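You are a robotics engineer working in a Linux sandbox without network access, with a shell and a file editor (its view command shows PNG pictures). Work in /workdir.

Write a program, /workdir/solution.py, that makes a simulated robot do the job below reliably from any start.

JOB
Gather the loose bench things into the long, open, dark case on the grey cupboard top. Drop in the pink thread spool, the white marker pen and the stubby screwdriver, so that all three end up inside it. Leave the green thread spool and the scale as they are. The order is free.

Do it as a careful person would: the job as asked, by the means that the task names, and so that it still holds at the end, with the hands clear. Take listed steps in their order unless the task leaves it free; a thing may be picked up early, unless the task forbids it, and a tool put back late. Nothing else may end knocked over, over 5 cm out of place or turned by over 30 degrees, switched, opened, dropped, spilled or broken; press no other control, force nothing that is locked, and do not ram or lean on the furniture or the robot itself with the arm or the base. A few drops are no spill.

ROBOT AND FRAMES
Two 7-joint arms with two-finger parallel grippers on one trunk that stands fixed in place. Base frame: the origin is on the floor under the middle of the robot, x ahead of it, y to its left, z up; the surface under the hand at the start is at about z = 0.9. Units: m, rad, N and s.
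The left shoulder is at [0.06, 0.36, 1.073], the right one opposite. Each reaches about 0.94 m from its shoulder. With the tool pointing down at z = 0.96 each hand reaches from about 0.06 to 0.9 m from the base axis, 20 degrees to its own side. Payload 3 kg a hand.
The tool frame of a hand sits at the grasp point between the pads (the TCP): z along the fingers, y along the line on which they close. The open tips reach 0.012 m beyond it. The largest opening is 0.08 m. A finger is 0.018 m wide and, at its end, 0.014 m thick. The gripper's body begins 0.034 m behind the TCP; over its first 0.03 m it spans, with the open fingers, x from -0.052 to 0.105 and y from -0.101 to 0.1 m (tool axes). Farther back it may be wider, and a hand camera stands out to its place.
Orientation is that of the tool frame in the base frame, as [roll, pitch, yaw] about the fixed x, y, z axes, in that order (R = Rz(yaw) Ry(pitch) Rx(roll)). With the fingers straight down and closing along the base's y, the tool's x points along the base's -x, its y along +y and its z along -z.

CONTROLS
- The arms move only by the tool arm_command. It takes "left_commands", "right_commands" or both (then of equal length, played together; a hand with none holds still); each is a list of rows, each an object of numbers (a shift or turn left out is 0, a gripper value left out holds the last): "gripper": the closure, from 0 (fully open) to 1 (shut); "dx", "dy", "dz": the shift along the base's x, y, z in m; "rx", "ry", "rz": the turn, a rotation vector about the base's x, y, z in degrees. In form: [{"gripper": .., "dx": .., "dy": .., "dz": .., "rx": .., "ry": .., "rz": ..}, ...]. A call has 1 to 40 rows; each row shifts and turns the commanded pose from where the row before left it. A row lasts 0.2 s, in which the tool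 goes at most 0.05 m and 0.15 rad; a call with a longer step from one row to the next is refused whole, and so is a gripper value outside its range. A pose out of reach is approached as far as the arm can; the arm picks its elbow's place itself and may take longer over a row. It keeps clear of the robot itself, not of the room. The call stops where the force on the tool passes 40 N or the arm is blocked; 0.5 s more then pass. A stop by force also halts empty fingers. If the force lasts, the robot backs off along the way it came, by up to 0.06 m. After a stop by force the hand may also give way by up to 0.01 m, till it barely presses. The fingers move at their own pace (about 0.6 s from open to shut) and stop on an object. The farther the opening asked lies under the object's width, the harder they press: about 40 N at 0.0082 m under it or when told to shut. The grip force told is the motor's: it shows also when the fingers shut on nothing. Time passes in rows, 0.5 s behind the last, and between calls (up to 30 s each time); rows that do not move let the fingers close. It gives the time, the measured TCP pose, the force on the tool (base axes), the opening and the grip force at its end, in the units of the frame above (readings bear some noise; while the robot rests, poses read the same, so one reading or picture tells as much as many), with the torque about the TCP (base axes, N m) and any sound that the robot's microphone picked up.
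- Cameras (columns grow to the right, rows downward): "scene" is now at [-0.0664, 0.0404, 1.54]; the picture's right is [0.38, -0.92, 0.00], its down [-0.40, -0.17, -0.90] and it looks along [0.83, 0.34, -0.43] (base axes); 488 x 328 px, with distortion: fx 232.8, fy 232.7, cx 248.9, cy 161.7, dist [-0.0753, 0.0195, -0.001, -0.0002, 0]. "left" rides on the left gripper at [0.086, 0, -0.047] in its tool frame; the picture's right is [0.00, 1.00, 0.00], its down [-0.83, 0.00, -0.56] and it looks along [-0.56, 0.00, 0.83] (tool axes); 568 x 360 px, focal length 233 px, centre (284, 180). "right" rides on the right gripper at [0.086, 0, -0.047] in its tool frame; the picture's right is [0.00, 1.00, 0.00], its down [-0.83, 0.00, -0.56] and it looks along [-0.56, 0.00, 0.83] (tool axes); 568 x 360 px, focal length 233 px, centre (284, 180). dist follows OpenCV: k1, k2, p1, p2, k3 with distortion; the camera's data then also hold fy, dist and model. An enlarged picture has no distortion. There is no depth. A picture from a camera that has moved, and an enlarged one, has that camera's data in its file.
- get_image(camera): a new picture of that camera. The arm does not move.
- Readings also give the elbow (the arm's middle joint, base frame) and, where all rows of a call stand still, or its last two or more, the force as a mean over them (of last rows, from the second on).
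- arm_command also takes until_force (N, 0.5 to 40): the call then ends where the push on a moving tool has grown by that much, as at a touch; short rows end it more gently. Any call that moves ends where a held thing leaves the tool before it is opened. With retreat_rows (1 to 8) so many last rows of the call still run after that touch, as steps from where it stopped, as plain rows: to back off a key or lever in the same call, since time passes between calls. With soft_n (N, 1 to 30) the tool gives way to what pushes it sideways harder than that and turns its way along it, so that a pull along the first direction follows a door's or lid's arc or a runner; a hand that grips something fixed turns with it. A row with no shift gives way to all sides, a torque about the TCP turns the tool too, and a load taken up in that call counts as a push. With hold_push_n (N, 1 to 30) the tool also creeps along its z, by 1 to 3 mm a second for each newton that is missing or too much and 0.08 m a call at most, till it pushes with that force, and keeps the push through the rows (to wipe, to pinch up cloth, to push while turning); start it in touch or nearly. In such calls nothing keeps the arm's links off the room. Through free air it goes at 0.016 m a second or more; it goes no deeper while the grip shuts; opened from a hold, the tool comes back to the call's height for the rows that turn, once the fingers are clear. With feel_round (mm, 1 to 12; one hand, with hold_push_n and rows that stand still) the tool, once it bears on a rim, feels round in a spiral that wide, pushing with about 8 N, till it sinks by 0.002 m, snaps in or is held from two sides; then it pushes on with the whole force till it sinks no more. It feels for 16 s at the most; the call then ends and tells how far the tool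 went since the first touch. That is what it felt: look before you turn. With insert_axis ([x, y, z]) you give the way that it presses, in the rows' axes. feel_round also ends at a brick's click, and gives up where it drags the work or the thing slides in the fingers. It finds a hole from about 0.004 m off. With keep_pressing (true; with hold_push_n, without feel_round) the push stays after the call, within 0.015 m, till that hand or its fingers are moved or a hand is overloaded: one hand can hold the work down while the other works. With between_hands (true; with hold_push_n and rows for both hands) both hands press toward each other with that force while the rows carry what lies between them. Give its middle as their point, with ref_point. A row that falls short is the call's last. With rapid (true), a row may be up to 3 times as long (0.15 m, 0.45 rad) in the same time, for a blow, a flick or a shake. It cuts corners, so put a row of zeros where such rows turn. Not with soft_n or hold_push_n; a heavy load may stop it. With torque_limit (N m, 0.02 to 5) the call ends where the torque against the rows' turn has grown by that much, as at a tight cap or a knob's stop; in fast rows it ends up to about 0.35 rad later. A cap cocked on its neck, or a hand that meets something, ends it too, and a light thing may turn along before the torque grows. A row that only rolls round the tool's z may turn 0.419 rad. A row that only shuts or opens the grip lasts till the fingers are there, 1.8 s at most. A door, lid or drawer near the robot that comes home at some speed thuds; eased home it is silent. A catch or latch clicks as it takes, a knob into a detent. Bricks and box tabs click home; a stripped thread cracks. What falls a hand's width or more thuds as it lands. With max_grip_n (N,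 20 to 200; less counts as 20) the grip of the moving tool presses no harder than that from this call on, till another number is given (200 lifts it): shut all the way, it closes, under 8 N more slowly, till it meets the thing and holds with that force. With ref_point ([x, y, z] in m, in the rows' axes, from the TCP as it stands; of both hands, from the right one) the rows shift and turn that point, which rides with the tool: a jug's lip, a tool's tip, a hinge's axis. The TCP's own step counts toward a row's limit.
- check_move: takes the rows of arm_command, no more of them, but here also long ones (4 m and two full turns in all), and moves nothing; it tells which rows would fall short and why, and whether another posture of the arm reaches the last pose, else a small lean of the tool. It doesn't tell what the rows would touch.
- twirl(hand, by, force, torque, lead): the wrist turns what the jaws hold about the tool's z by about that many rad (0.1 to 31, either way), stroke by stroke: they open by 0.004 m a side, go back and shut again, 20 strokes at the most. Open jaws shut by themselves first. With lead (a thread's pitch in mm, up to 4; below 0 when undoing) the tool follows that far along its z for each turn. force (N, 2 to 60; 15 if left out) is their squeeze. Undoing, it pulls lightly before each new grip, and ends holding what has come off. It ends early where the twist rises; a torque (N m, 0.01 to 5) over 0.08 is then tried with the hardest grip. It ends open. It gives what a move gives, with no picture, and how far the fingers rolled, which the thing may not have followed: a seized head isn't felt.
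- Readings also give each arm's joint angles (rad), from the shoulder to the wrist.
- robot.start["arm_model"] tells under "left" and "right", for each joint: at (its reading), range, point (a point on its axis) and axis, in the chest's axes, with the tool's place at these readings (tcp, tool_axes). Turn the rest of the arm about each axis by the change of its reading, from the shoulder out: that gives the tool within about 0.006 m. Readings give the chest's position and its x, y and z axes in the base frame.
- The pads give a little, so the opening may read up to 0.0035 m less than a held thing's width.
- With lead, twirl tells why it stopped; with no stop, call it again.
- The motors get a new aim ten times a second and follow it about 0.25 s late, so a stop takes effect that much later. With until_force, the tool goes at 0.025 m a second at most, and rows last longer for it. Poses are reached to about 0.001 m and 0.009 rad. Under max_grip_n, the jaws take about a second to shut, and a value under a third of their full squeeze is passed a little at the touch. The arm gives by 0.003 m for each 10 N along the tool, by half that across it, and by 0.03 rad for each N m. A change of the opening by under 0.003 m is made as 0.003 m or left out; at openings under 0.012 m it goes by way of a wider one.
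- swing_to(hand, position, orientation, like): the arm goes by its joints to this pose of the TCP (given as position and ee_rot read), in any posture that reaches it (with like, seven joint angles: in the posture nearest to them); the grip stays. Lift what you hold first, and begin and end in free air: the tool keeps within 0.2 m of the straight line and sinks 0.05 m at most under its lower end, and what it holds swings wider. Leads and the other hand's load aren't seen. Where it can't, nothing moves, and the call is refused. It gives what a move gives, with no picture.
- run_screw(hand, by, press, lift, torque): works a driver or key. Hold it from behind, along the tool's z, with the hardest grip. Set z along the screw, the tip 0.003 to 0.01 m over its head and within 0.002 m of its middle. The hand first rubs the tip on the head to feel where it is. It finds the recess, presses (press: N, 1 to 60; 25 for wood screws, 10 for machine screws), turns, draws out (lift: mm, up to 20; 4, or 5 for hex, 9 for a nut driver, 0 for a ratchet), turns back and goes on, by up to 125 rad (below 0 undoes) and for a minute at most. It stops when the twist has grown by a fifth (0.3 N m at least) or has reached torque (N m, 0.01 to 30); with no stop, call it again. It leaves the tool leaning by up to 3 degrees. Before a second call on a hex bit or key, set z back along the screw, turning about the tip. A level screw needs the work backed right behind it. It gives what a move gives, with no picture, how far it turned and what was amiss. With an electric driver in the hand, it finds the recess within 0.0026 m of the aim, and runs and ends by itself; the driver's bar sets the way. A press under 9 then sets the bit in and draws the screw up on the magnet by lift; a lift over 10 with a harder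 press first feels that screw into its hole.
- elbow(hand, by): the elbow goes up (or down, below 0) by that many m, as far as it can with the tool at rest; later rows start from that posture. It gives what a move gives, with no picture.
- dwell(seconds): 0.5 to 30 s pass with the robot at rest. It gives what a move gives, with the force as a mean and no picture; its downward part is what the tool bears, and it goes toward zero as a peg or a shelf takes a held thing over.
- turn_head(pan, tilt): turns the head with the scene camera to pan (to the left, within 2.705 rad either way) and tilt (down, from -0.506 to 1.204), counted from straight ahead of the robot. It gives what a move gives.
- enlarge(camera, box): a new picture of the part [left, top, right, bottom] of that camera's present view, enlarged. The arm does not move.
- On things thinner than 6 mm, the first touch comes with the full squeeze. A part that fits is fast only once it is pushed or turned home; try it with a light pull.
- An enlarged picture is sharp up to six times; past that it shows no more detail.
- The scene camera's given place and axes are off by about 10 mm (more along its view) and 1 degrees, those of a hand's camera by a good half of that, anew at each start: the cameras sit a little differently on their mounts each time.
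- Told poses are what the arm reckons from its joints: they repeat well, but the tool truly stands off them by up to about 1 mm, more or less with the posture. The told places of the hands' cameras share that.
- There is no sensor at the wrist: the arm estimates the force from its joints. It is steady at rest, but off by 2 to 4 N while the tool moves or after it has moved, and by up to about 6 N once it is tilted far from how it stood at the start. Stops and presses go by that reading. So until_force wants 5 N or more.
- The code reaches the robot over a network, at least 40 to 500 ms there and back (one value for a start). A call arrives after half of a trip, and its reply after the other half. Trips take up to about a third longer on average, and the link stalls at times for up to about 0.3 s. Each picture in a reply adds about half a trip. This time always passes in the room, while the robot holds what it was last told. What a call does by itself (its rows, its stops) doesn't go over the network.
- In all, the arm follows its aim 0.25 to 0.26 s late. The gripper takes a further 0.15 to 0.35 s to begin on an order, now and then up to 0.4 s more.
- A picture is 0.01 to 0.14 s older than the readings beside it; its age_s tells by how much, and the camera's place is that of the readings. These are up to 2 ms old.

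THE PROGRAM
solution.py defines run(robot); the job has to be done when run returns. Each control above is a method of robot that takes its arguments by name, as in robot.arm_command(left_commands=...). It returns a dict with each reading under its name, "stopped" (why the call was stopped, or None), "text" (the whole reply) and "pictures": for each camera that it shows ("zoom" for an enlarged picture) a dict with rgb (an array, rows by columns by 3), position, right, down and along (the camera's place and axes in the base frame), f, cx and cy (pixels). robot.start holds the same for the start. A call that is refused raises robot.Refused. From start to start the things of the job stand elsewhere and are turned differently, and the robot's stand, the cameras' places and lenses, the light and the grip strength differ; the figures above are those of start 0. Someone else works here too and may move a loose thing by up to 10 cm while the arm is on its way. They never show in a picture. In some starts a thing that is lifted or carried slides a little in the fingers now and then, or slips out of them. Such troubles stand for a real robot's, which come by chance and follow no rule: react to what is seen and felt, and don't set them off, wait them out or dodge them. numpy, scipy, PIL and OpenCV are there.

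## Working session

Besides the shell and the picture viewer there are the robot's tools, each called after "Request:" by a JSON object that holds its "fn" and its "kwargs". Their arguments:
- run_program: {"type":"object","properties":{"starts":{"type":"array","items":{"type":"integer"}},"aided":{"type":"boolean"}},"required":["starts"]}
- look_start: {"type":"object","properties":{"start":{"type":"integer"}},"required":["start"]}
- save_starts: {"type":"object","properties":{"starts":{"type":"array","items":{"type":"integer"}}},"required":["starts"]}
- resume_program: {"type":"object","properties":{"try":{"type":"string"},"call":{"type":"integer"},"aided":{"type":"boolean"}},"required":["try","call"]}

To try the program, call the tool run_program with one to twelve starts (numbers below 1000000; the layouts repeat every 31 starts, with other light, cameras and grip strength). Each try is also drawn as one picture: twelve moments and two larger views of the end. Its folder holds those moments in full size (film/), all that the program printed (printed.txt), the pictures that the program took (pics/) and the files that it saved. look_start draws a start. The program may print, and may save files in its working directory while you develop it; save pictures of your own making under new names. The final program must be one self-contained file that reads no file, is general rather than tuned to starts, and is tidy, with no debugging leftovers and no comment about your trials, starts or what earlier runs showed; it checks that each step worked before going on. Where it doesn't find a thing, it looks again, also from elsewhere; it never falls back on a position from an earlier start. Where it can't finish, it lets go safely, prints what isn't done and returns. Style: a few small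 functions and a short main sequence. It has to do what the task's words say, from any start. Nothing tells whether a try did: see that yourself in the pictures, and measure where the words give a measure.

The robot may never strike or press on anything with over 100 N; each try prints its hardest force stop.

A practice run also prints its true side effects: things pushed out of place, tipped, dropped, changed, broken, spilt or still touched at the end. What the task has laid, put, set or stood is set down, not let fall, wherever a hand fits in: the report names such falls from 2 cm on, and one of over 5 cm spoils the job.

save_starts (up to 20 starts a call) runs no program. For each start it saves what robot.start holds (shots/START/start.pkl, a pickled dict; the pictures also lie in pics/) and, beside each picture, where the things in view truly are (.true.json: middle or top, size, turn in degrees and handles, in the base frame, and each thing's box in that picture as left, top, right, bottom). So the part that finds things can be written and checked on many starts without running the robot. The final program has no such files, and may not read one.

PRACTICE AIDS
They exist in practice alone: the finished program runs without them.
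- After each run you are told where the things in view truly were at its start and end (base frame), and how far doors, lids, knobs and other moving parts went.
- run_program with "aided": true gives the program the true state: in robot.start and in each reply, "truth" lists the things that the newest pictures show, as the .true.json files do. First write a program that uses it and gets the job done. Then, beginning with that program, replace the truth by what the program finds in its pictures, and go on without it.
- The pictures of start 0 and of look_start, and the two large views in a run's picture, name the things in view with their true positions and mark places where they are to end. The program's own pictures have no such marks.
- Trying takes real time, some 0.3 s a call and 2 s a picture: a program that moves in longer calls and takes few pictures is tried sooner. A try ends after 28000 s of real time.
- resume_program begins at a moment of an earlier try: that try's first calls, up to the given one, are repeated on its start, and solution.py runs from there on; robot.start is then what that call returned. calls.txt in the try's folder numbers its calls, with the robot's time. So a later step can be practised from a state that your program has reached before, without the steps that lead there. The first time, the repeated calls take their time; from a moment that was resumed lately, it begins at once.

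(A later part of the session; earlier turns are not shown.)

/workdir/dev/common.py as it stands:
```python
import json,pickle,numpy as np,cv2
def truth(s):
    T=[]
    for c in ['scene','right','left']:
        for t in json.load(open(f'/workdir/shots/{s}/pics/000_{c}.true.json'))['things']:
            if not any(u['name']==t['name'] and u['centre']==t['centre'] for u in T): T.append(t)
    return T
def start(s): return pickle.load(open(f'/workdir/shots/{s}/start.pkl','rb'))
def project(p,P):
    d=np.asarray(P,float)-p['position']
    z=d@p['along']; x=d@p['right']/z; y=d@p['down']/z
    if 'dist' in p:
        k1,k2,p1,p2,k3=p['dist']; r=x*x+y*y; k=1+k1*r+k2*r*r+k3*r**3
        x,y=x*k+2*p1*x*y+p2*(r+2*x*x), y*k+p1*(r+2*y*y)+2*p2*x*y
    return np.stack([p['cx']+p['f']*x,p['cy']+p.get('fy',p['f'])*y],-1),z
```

View /workdir/runs/006_start17/film.png

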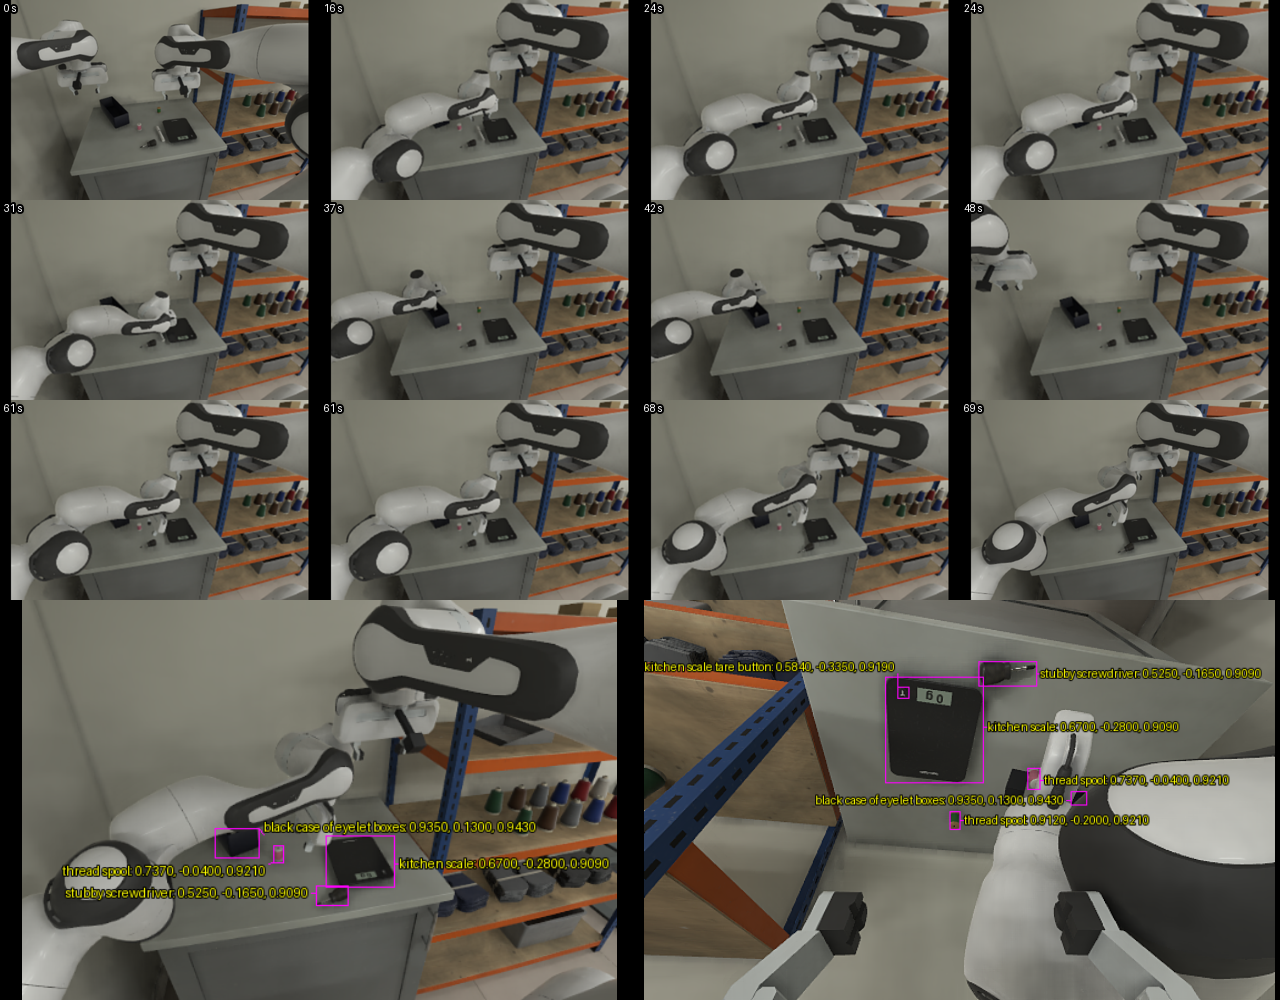

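```bash
cd /workdir; python3 - <<'E'
import sys,glob; sys.path.insert(0,'dev')
from common import *
np.set_printoptions(precision=2,suppress=True,linewidth=200)
def pads(rgb):
    im=cv2.GaussianBlur(rgb.astype('f4'),(0,0),0.8)
    out=[]; vis=[]
    for c0,c1 in ((90,225),(343,478)):
        w=im[235:355,c0:c1]; lum=w.mean(2)
        grey=np.median(im[270:350,230:338].reshape(-1,3),0)
        n=w/grey; 
        neutral=np.abs(n[...,2]-n[...,0])<0.45*n.mean(2)+0.03
        t,_=cv2.threshold(np.minimum(lum,grey.mean()).astype('u1'),0,255,cv2.THRESH_OTSU)
        m=cv2.morphologyEx(((lum<t)&neutral).astype('u1'),cv2.MORPH_OPEN,np.ones((7,7)))
        k,lab,st,ce=cv2.connectedComponentsWithStats(m)
        i=1+st[1:,4].argmax(); out.append(np.r_[ce[i]+(c0+.5,235.5),st[i,4]])
        v=rgb[235:355,c0:c1,::-1].copy(); cv2.drawContours(v,cv2.findContours((lab==i).astype('u1'),0,1)[0],-1,(0,255,255),1); vis.append(v)
    return np.array(out),np.hstack(vis)
V=[];A=[]
for f in sorted(glob.glob('runs/006*/log.pkl')):
    L=pickle.load(open(f,'rb'))
    for l in L[:2]:
        o,v=pads(l['pic']['rgb']); V.append(v); A.append(o)
for s in range(31):
    for c in ('left','right'):
        o,v=pads(start(s)['pictures'][c]['rgb']); V.append(v)
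        sep=o[1,0]-o[0,0]
        if abs(o[0,2]/o[1,2]-1)<0.2 and o[:,2].max()/sep**2<0.036: A.append(o)
A=np.array(A); print(len(A),A.mean(0),A.std(0), np.median(A[:,:,2].mean(1)/(A[:,1,0]-A[:,0,0])**2))
cv2.imwrite('dev/a.png',np.vstack([np.hstack(V[i:i+6]) for i in range(0,36,6)]))
E
```

```text
Traceback (most recent call last):
  File "<stdin>", line 25, in <module>
  File "<stdin>", line 15, in pads
ValueError: attempt to get argmax of an empty sequence
```

View /workdir/dev/a.png

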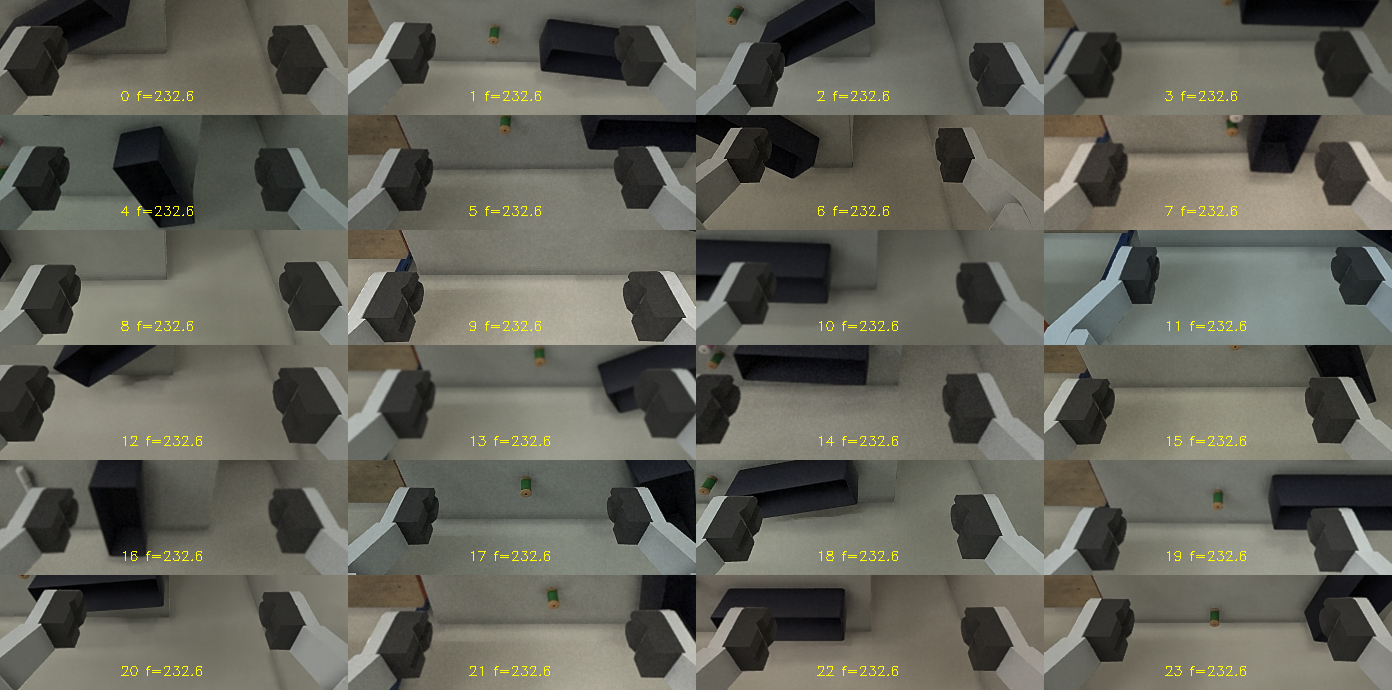

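```bash
cd /workdir; cat > dev/pads.py <<'E'
import sys,glob; sys.path.insert(0,'dev')
from common import *
np.set_printoptions(precision=2,suppress=True,linewidth=200)
def pads(rgb):
    im=cv2.GaussianBlur(rgb.astype('f4'),(0,0),0.8)
    out=[]; vis=[]
    for c0,c1 in ((90,225),(343,478)):
        w=im[235:355,c0:c1]; lum=w.mean(2)
        grey=np.median(im[270:350,230:338].reshape(-1,3),0)
        n=w/grey; 
        neutral=np.abs(n[...,2]-n[...,0])<0.45*n.mean(2)+0.03
        t,_=cv2.threshold(np.minimum(lum,np.median(lum)).astype('u1'),0,255,cv2.THRESH_OTSU)
        m=cv2.morphologyEx(((lum<t)&neutral).astype('u1'),cv2.MORPH_OPEN,np.ones((7,7)))
        k,lab,st,ce=cv2.connectedComponentsWithStats(m)
        if k<2: return None,None
        i=1+st[1:,4].argmax(); out.append(np.r_[ce[i]+(c0+.5,235.5),st[i,4]])
        v=rgb[235:355,c0:c1,::-1].copy(); cv2.drawContours(v,cv2.findContours((lab==i).astype('u1'),0,1)[0],-1,(0,255,255),1); vis.append(v)
    return np.array(out),np.hstack(vis)
V=[];A=[]
for f in sorted(glob.glob('runs/006*/log.pkl')):
    L=pickle.load(open(f,'rb'))
    for l in L[:2]:
        o,v=pads(l['pic']['rgb']); V.append(v); A.append(o)
for s in range(31):
    for c in ('left','right'):
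        o,v=pads(start(s)['pictures'][c]['rgb'])
        if o is None: continue
        V.append(v)
        sep=o[1,0]-o[0,0]
        if abs(o[0,2]/o[1,2]-1)<0.2 and o[:,2].max()/sep**2<0.036: A.append(o)
A=np.array(A); print(len(A),A.mean(0),A.std(0), np.median(A[:,:,2].mean(1)/(A[:,1,0]-A[:,0,0])**2))
cv2.imwrite('dev/a.png',np.vstack([np.hstack(V[i:i+4]) for i in range(0,16,4)]))
E
python3 dev/pads.py
```

```text
16 [[ 165.79  292.74 2462.56]
 [ 402.12  292.46 2447.06]] [[ 17.58   8.98 506.99]
 [ 15.73   7.87 460.41]] 0.04329406373103728
```

View /workdir/dev/a.png

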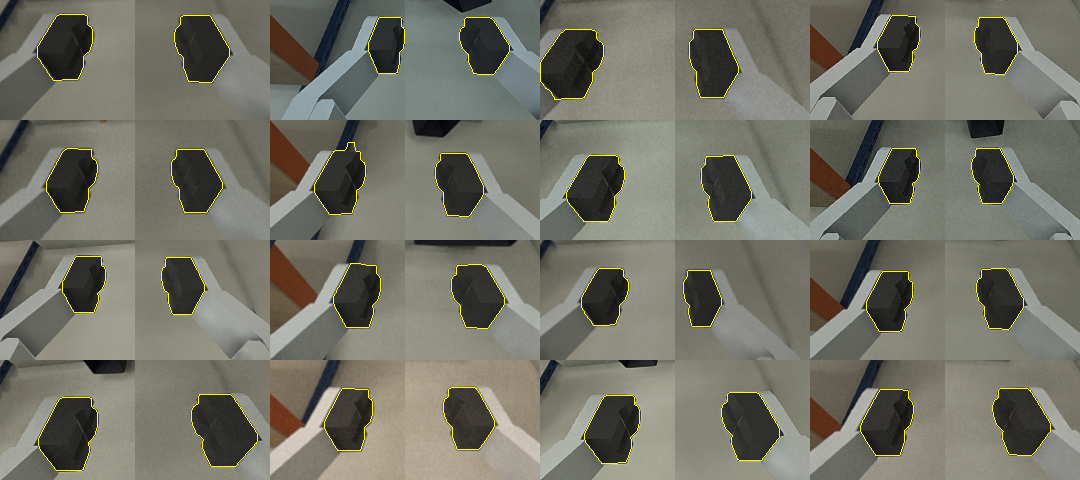

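```bash
cd /workdir; ls -la . src dev; cat src/1_shapes.py src/2_arm.py
```

```text
.:
total 64
drwxr-xr-x  8 agent agent  4096 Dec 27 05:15 .
drwxr-xr-x 22 root  root   4096 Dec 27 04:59 ..
drwxr-xr-x  2 agent agent  4096 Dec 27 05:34 dev
drwxr-xr-x  2 agent agent  4096 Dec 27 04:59 pics
drwxr-xr-x 16 agent agent  4096 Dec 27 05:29 runs
drwxr-xr-x 33 agent agent  4096 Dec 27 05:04 shots
-rw-r--r--  1 agent agent 29595 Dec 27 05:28 solution.py
drwxr-xr-x  2 agent agent  4096 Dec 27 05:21 src
drwxr-xr-x  3 agent agent  4096 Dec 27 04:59 start0

dev:
total 7972
drwxr-xr-x 2 agent agent    4096 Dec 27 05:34 .
drwxr-xr-x 8 agent agent    4096 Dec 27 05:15 ..
-rw-r--r-- 1 agent agent  737741 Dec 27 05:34 a.png
-rw-r--r-- 1 agent agent 3181560 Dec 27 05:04 b.png
-rw-r--r-- 1 agent agent     715 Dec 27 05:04 common.py
-rw-r--r-- 1 agent agent    1571 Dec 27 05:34 pads.py
-rw-r--r-- 1 agent agent    1656 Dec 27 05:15 plantest.py
-rw-r--r-- 1 agent agent     557 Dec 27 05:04 sheet.py
-rw-r--r-- 1 agent agent 2245116 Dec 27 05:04 top0.png
-rw-r--r-- 1 agent agent 1960997 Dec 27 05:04 top1.png
-rw-r--r-- 1 agent agent    1510 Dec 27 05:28 truth_eyes.py

src:
total 44
drwxr-xr-x 2 agent agent  4096 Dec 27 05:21 .
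drwxr-xr-x 8 agent agent  4096 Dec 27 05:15 ..
-rw-r--r-- 1 agent agent  3408 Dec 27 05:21 1_shapes.py
-rw-r--r-- 1 agent agent  9011 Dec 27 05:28 2_arm.py
-rw-r--r-- 1 agent agent 11493 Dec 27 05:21 4_plan.py
-rw-r--r-- 1 agent agent  4173 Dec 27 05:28 5_main.py
"""Gather the pink spool, the marker pen and the stubby screwdriver into the open case.

The hand cameras find the things by fitting their outlines.  For each one, a grasp and a
release are chosen together, so that the hand stays in reach and clear of everything else.
"""
from collections import namedtuple
from functools import lru_cache
from itertools import product

import cv2
import numpy as np
from scipy.optimize import minimize
from scipy.spatial.transform import Rotation

# ---------------------------------------------------------------- shapes

TOP = 0.9                                   # height of the cupboard top
UP = np.array([0.0, 0.0, 1.0])
WANTED = ("marker pen", "screwdriver", "pink spool")
BOXES = {"case": (0.31, 0.105, 0.086), "scale": (0.17, 0.22, 0.018)}
WALL = 0.004                                # thickness of the case's walls
RIM = TOP + BOXES["case"][2]
# Round things: (place along the axis, radius).
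PROFILES = {
    "marker pen": ((-0.0675, 0.009), (0.0675, 0.009)),
    "screwdriver": ((-0.0475, 0.008), (-0.042, 0.017), (-0.022, 0.0175), (-0.007, 0.014),
                    (0.005, 0.014), (0.006, 0.003), (0.0475, 0.003)),
    "pink spool": ((-0.0215, 0.014), (0.0215, 0.014)),
    "green spool": ((-0.0215, 0.014), (0.0215, 0.014)),
}
# Where along its axis a thing may be taken, the best place first.
HOLDS = {"marker pen": (0.0, -0.02, 0.02, -0.04, 0.04), "screwdriver": (-0.026,),
         "pink spool": (0.003, 0.013)}

Thing = namedtuple("Thing", "name centre axis")


def unit(v):
    return v / np.maximum(np.linalg.norm(v, axis=-1, keepdims=True), 1e-9)


def radius(name):
    return max(r for _, r in PROFILES[name])


def standing(thing):
    return abs(thing.axis[2]) > 0.7


def box_frame(box):
    """Columns: along the box, across it, up."""
    return np.stack([box.axis, np.cross(UP, box.axis), UP], axis=1)


def rings(thing, profile, count=12):
    """Points round the thing's axis, one ring for each entry of the profile."""
    a = unit(np.cross(thing.axis, [1.0, 0, 0] if standing(thing) else UP))
    angles = np.linspace(0, 2 * np.pi, count, endpoint=False)[:, None]
    ring = np.cos(angles) * a + np.sin(angles) * np.cross(thing.axis, a)
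    return np.concatenate([thing.centre + s * thing.axis + r * ring for s, r in profile])


def plan_distance(thing, points):
    """Distance of points from the thing's outline as seen from above, below 0 within it."""
    dx, dy = points[..., 0] - thing.centre[0], points[..., 1] - thing.centre[1]
    if standing(thing):
        return np.hypot(dx, dy) - radius(thing.name)
    along = dx * thing.axis[0] + dy * thing.axis[1]
    across = np.abs(dy * thing.axis[0] - dx * thing.axis[1])
    if thing.name in BOXES:
        length, width, _ = BOXES[thing.name]
        return np.maximum(np.abs(along) - length / 2, across - width / 2)
    places, radii = zip(*PROFILES[thing.name])
    return np.maximum(np.abs(along) - places[-1], across - np.interp(along, places, radii))


def top_of(thing):
    if thing.name in BOXES:
        return TOP + BOXES[thing.name][2]
    return thing.centre[2] + (PROFILES[thing.name][-1][0] if standing(thing) else radius(thing.name))


def clearance(points, things):
    """Least distance of each set of points from the things."""
    gaps = [np.maximum(plan_distance(t, points), points[..., 2] - top_of(t)).min(-1) for t in things]
    return np.min(gaps, axis=0)


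# ---------------------------------------------------------------- the arms

SIDE = {"left": 1, "right": -1}
DOWN = np.diag([-1.0, 1.0, -1.0])           # the tool's axes with the fingers straight down
OPEN = 0.08
STRETCH = 0.712                             # shoulder to wrist, with the elbow nearly straight
ROLL_RANGE = (-3.4, 1.85)                   # of the last joint, short of its stops
UPRIGHT = [0.25, -0.4, 0.0, 1.85, 0.0, 1.5, 0.1]   # joint angles of the home posture
ROOM = np.array([[0.25, -0.48], [1.07, 0.48]])   # the hands keep within this, off walls and shelf
HAND_BOXES = (((-0.026, 0.026), (-0.102, 0.102), (-0.11, -0.034)),     # body
              ((-0.052, -0.026), (-0.018, 0.018), (-0.08, -0.04)),     # box on its back
              ((0.026, 0.108), (-0.015, 0.015), (-0.095, -0.038)),     # camera
              ((-0.06, 0.06), (-0.09, 0.09), (-0.16, -0.11)))          # wrist

# A pose is six numbers: the TCP, the tilt (a level rotation vector) and the roll before the tilt.


def axes_of(poses):
    poses = np.asarray(poses, float)
    flat = poses.reshape(-1, 6)
    tilt = Rotation.from_rotvec(np.c_[flat[:, 3:5], np.zeros(len(flat))])
    roll = Rotation.from_rotvec(flat[:, 5:] * UP)
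    return ((tilt * roll).as_matrix() @ DOWN).reshape(poses.shape[:-1] + (3, 3))


def placed(points, poses):
    """Points of the tool frame in the base frame, for each pose."""
    return points @ np.swapaxes(axes_of(poses), -1, -2) + np.asarray(poses)[..., None, :3]


def finger_boxes(opening):
    gap = opening / 2
    return [((-half, half), sorted((side * (gap + inner), side * (gap + outer))), span)
            for side in (1, -1)
            for half, inner, outer, span in ((0.009, 0.0, 0.014, (-0.012, 0.012)),
                                             (0.0105, 0.008, 0.026, (-0.034, -0.012)))]


def box_skin(box, step):
    grid = np.stack(np.meshgrid(*[np.linspace(a, b, int((b - a) / step) + 2) for a, b in box]), -1)
    skin = np.ones(grid.shape[:3], bool)
    skin[1:-1, 1:-1, 1:-1] = False
    return grid[skin]


@lru_cache(None)
def hand_points(opening):
    return np.concatenate([box_skin(box, 0.012) for box in finger_boxes(opening)] +
                          [box_skin(box, 0.03 if box[2][1] < -0.1 else 0.016) for box in HAND_BOXES])


def shoulder(hand):
    return np.array([0.06, 0.36 * SIDE[hand], 1.073])


def bearing(hand, places):
    offset = places[..., :2] - shoulder(hand)[:2]
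    return np.arctan2(offset[..., 1], offset[..., 0])


def wrist_of(hand, places, axes):
    """The wrist's centre and the last joint's angle, with the elbow above the arm's line."""
    along = axes[..., 2]
    forearm = unit(places - 0.207 * along - shoulder(hand)) - 0.2 * UP
    out = unit(forearm - (forearm * along).sum(-1, keepdims=True) * along)
    roll = SIDE[hand] * np.arctan2(-(out * axes[..., 1]).sum(-1), -(out * axes[..., 0]).sum(-1))
    middle = np.mean(ROLL_RANGE)
    return places - 0.207 * along - 0.088 * out, (roll - middle + np.pi) % (2 * np.pi) - np.pi + middle


def strain(hand, places, axes, rise):
    """How awkward poses are for the arm, also when raised by rise; infinite where out of reach."""
    wrist, roll = wrist_of(hand, places, axes)
    stretch = np.maximum(*[np.linalg.norm(wrist + lift * UP - shoulder(hand), axis=-1) for lift in (0, rise)])
    possible = (stretch < STRETCH) & (roll > ROLL_RANGE[0]) & (roll < ROLL_RANGE[1]) & (wrist[..., 2] > TOP + 0.12)
    return np.where(possible, short(STRETCH - stretch, 0.02, 0.02) + 0.05 * np.abs(roll), np.inf)


def short(value, wanted, scale):
    """A cost that grows as the value falls short of what is wanted."""
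    return (np.maximum(wanted - value, 0) / scale) ** 2


def unwound(hand, pose):
    """The pose with its roll counted the way round that the last joint allows."""
    roll = bearing(hand, pose) + SIDE[hand] * wrist_of(hand, pose[:3], axes_of(pose))[1]
    return np.r_[pose[:5], pose[5] + 2 * np.pi * np.round((roll - pose[5]) / (2 * np.pi))]


def raised(pose, by):
    return pose + np.r_[0, 0, by, 0, 0, 0]


def drawn_in(hand, pose):
    """The pose, drawn toward the shoulder as far as the arm's reach demands."""
    pose = pose.copy()
    offset = wrist_of(hand, pose[:3], axes_of(pose))[0] - shoulder(hand)
    excess = np.hypot(*offset[:2]) - np.sqrt(STRETCH ** 2 - offset[2] ** 2)
    pose[:2] -= max(excess, 0) * unit(offset[:2])
    return pose


def between(start, goal, shift=0.03, turn=0.11):
    """Evenly spaced poses after start up to goal, each a row apart."""
    change = goal - start
    count = max(np.linalg.norm(change[:3]) / shift, (np.hypot(*change[3:5]) + abs(change[5])) / turn, 1)
    return np.linspace(start, goal, int(np.ceil(count)) + 1)[1:]


def least_height(poses, points, things, gap, floor):
    """The lowest TCP height at which the points stay above floor and clear of the things."""
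    spots = placed(points, poses)
    need = np.full(spots.shape[:-1], floor)
    for thing in things:
        need = np.where(plan_distance(thing, spots) < gap, np.maximum(need, top_of(thing) + gap), need)
    return poses[:, 2] + (need - spots[..., 2]).max(-1)


class Blocked(Exception):
    """A move did not get where it was to go."""


class Arm:
    """One arm: its latest readings and its moves."""

    def __init__(self, robot, hand):
        self.robot, self.hand, self.reply = robot, hand, robot.start

    @property
    def width(self):
        return self.reply[f"{self.hand}_width"]

    @property
    def pose(self):
        place = np.array(self.reply[f"{self.hand}_position"])
        axes = Rotation.from_euler("xyz", self.reply[f"{self.hand}_ee_rot"]).as_matrix()
        normal = np.cross(-UP, axes[:, 2])
        tilt = unit(normal) * np.arctan2(np.linalg.norm(normal), -axes[2, 2])
        level = Rotation.from_rotvec(-tilt).as_matrix() @ axes @ DOWN
        roll = np.arctan2(level[1, 0], level[0, 0])
        near = bearing(self.hand, place) + SIDE[self.hand] * self.reply[f"{self.hand}_joint angles"][6]
        return np.r_[place, tilt[:2], near + (roll - near + np.pi) % (2 * np.pi) - np.pi]

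    def command(self, rows, **options):
        self.reply = self.robot.arm_command(**{f"{self.hand}_commands": rows}, **options)
        return self.reply["stopped"]

    def grip(self, opening):
        self.command([{"gripper": float(np.clip(1 - opening / OPEN, 0, 1))}])

    def follow(self, *stations, **options):
        """Go straight from station to station; tells why the arm stopped on the way, if it did."""
        poses = [self.pose]
        for station in stations:
            poses.extend(between(poses[-1], station))
        axes = axes_of(poses)
        turns = Rotation.from_matrix(axes[1:] @ np.swapaxes(axes[:-1], 1, 2)).as_rotvec(degrees=True)
        steps = np.c_[np.diff(poses, axis=0)[:, :3], turns]
        rows = [dict(zip(("dx", "dy", "dz", "rx", "ry", "rz"), step)) for step in steps.tolist()]
        for first in range(0, len(rows), 40):
            if self.command(rows[first:first + 40], **options):
                return self.reply["stopped"]
        return None

    def go(self, *stations):
        """Follow the stations and make sure of arriving at the last."""
        for attempt in (stations, stations[-1:], stations[-1:]):
            stopped = self.follow(*attempt)
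            error = np.abs(self.pose - stations[-1])
            if stopped or (error[:3].max() < 0.002 and error[3:].max() < 0.02):
                break
        if stopped or error[:3].max() > 0.008 or error[3:].max() > 0.06:
            raise Blocked(f"the {self.hand} arm fell short: {stopped or 'out of reach'}")

    def travel(self, goal, things=(), load=np.zeros((0, 3)), floor=RIM + 0.025):
        """Rise, cross above the floor level and the things, and end at the goal or over it."""
        line = np.vstack([self.pose, between(self.pose, goal, 0.02, 0.1)])
        need = least_height(line, np.vstack([hand_points(OPEN), load]), things, 0.025, floor)
        apart = np.abs(np.arange(len(line))[:, None] - np.arange(len(line)))
        line[:, 2] = np.maximum(line[:, 2], (need - 0.015 * apart).max(1))
        self.go(*[drawn_in(self.hand, pose) for pose in line])

    def withdraw(self):
        """Rise, and swing back to the home pose with the elbow upright and the fingers open."""
        home = np.array([0.48, 0.25 * SIDE[self.hand], 1.33, 0.03 * -SIDE[self.hand], -0.21, -0.15 * SIDE[self.hand]])
        if np.abs(self.pose - home).max() > 0.02:
            if self.pose[2] < 1.15:
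                self.travel(self.pose, floor=RIM + 0.1)
            try:
                self.reply = self.robot.swing_to(hand=self.hand, position=home[:3].tolist(), like=UPRIGHT,
                                                 orientation=Rotation.from_matrix(axes_of(home)).as_euler("xyz").tolist())
            except self.robot.Refused as e:
                print("swing refused", e)
                self.travel(home)
        if self.width < OPEN - 0.002:
            self.grip(OPEN)
```

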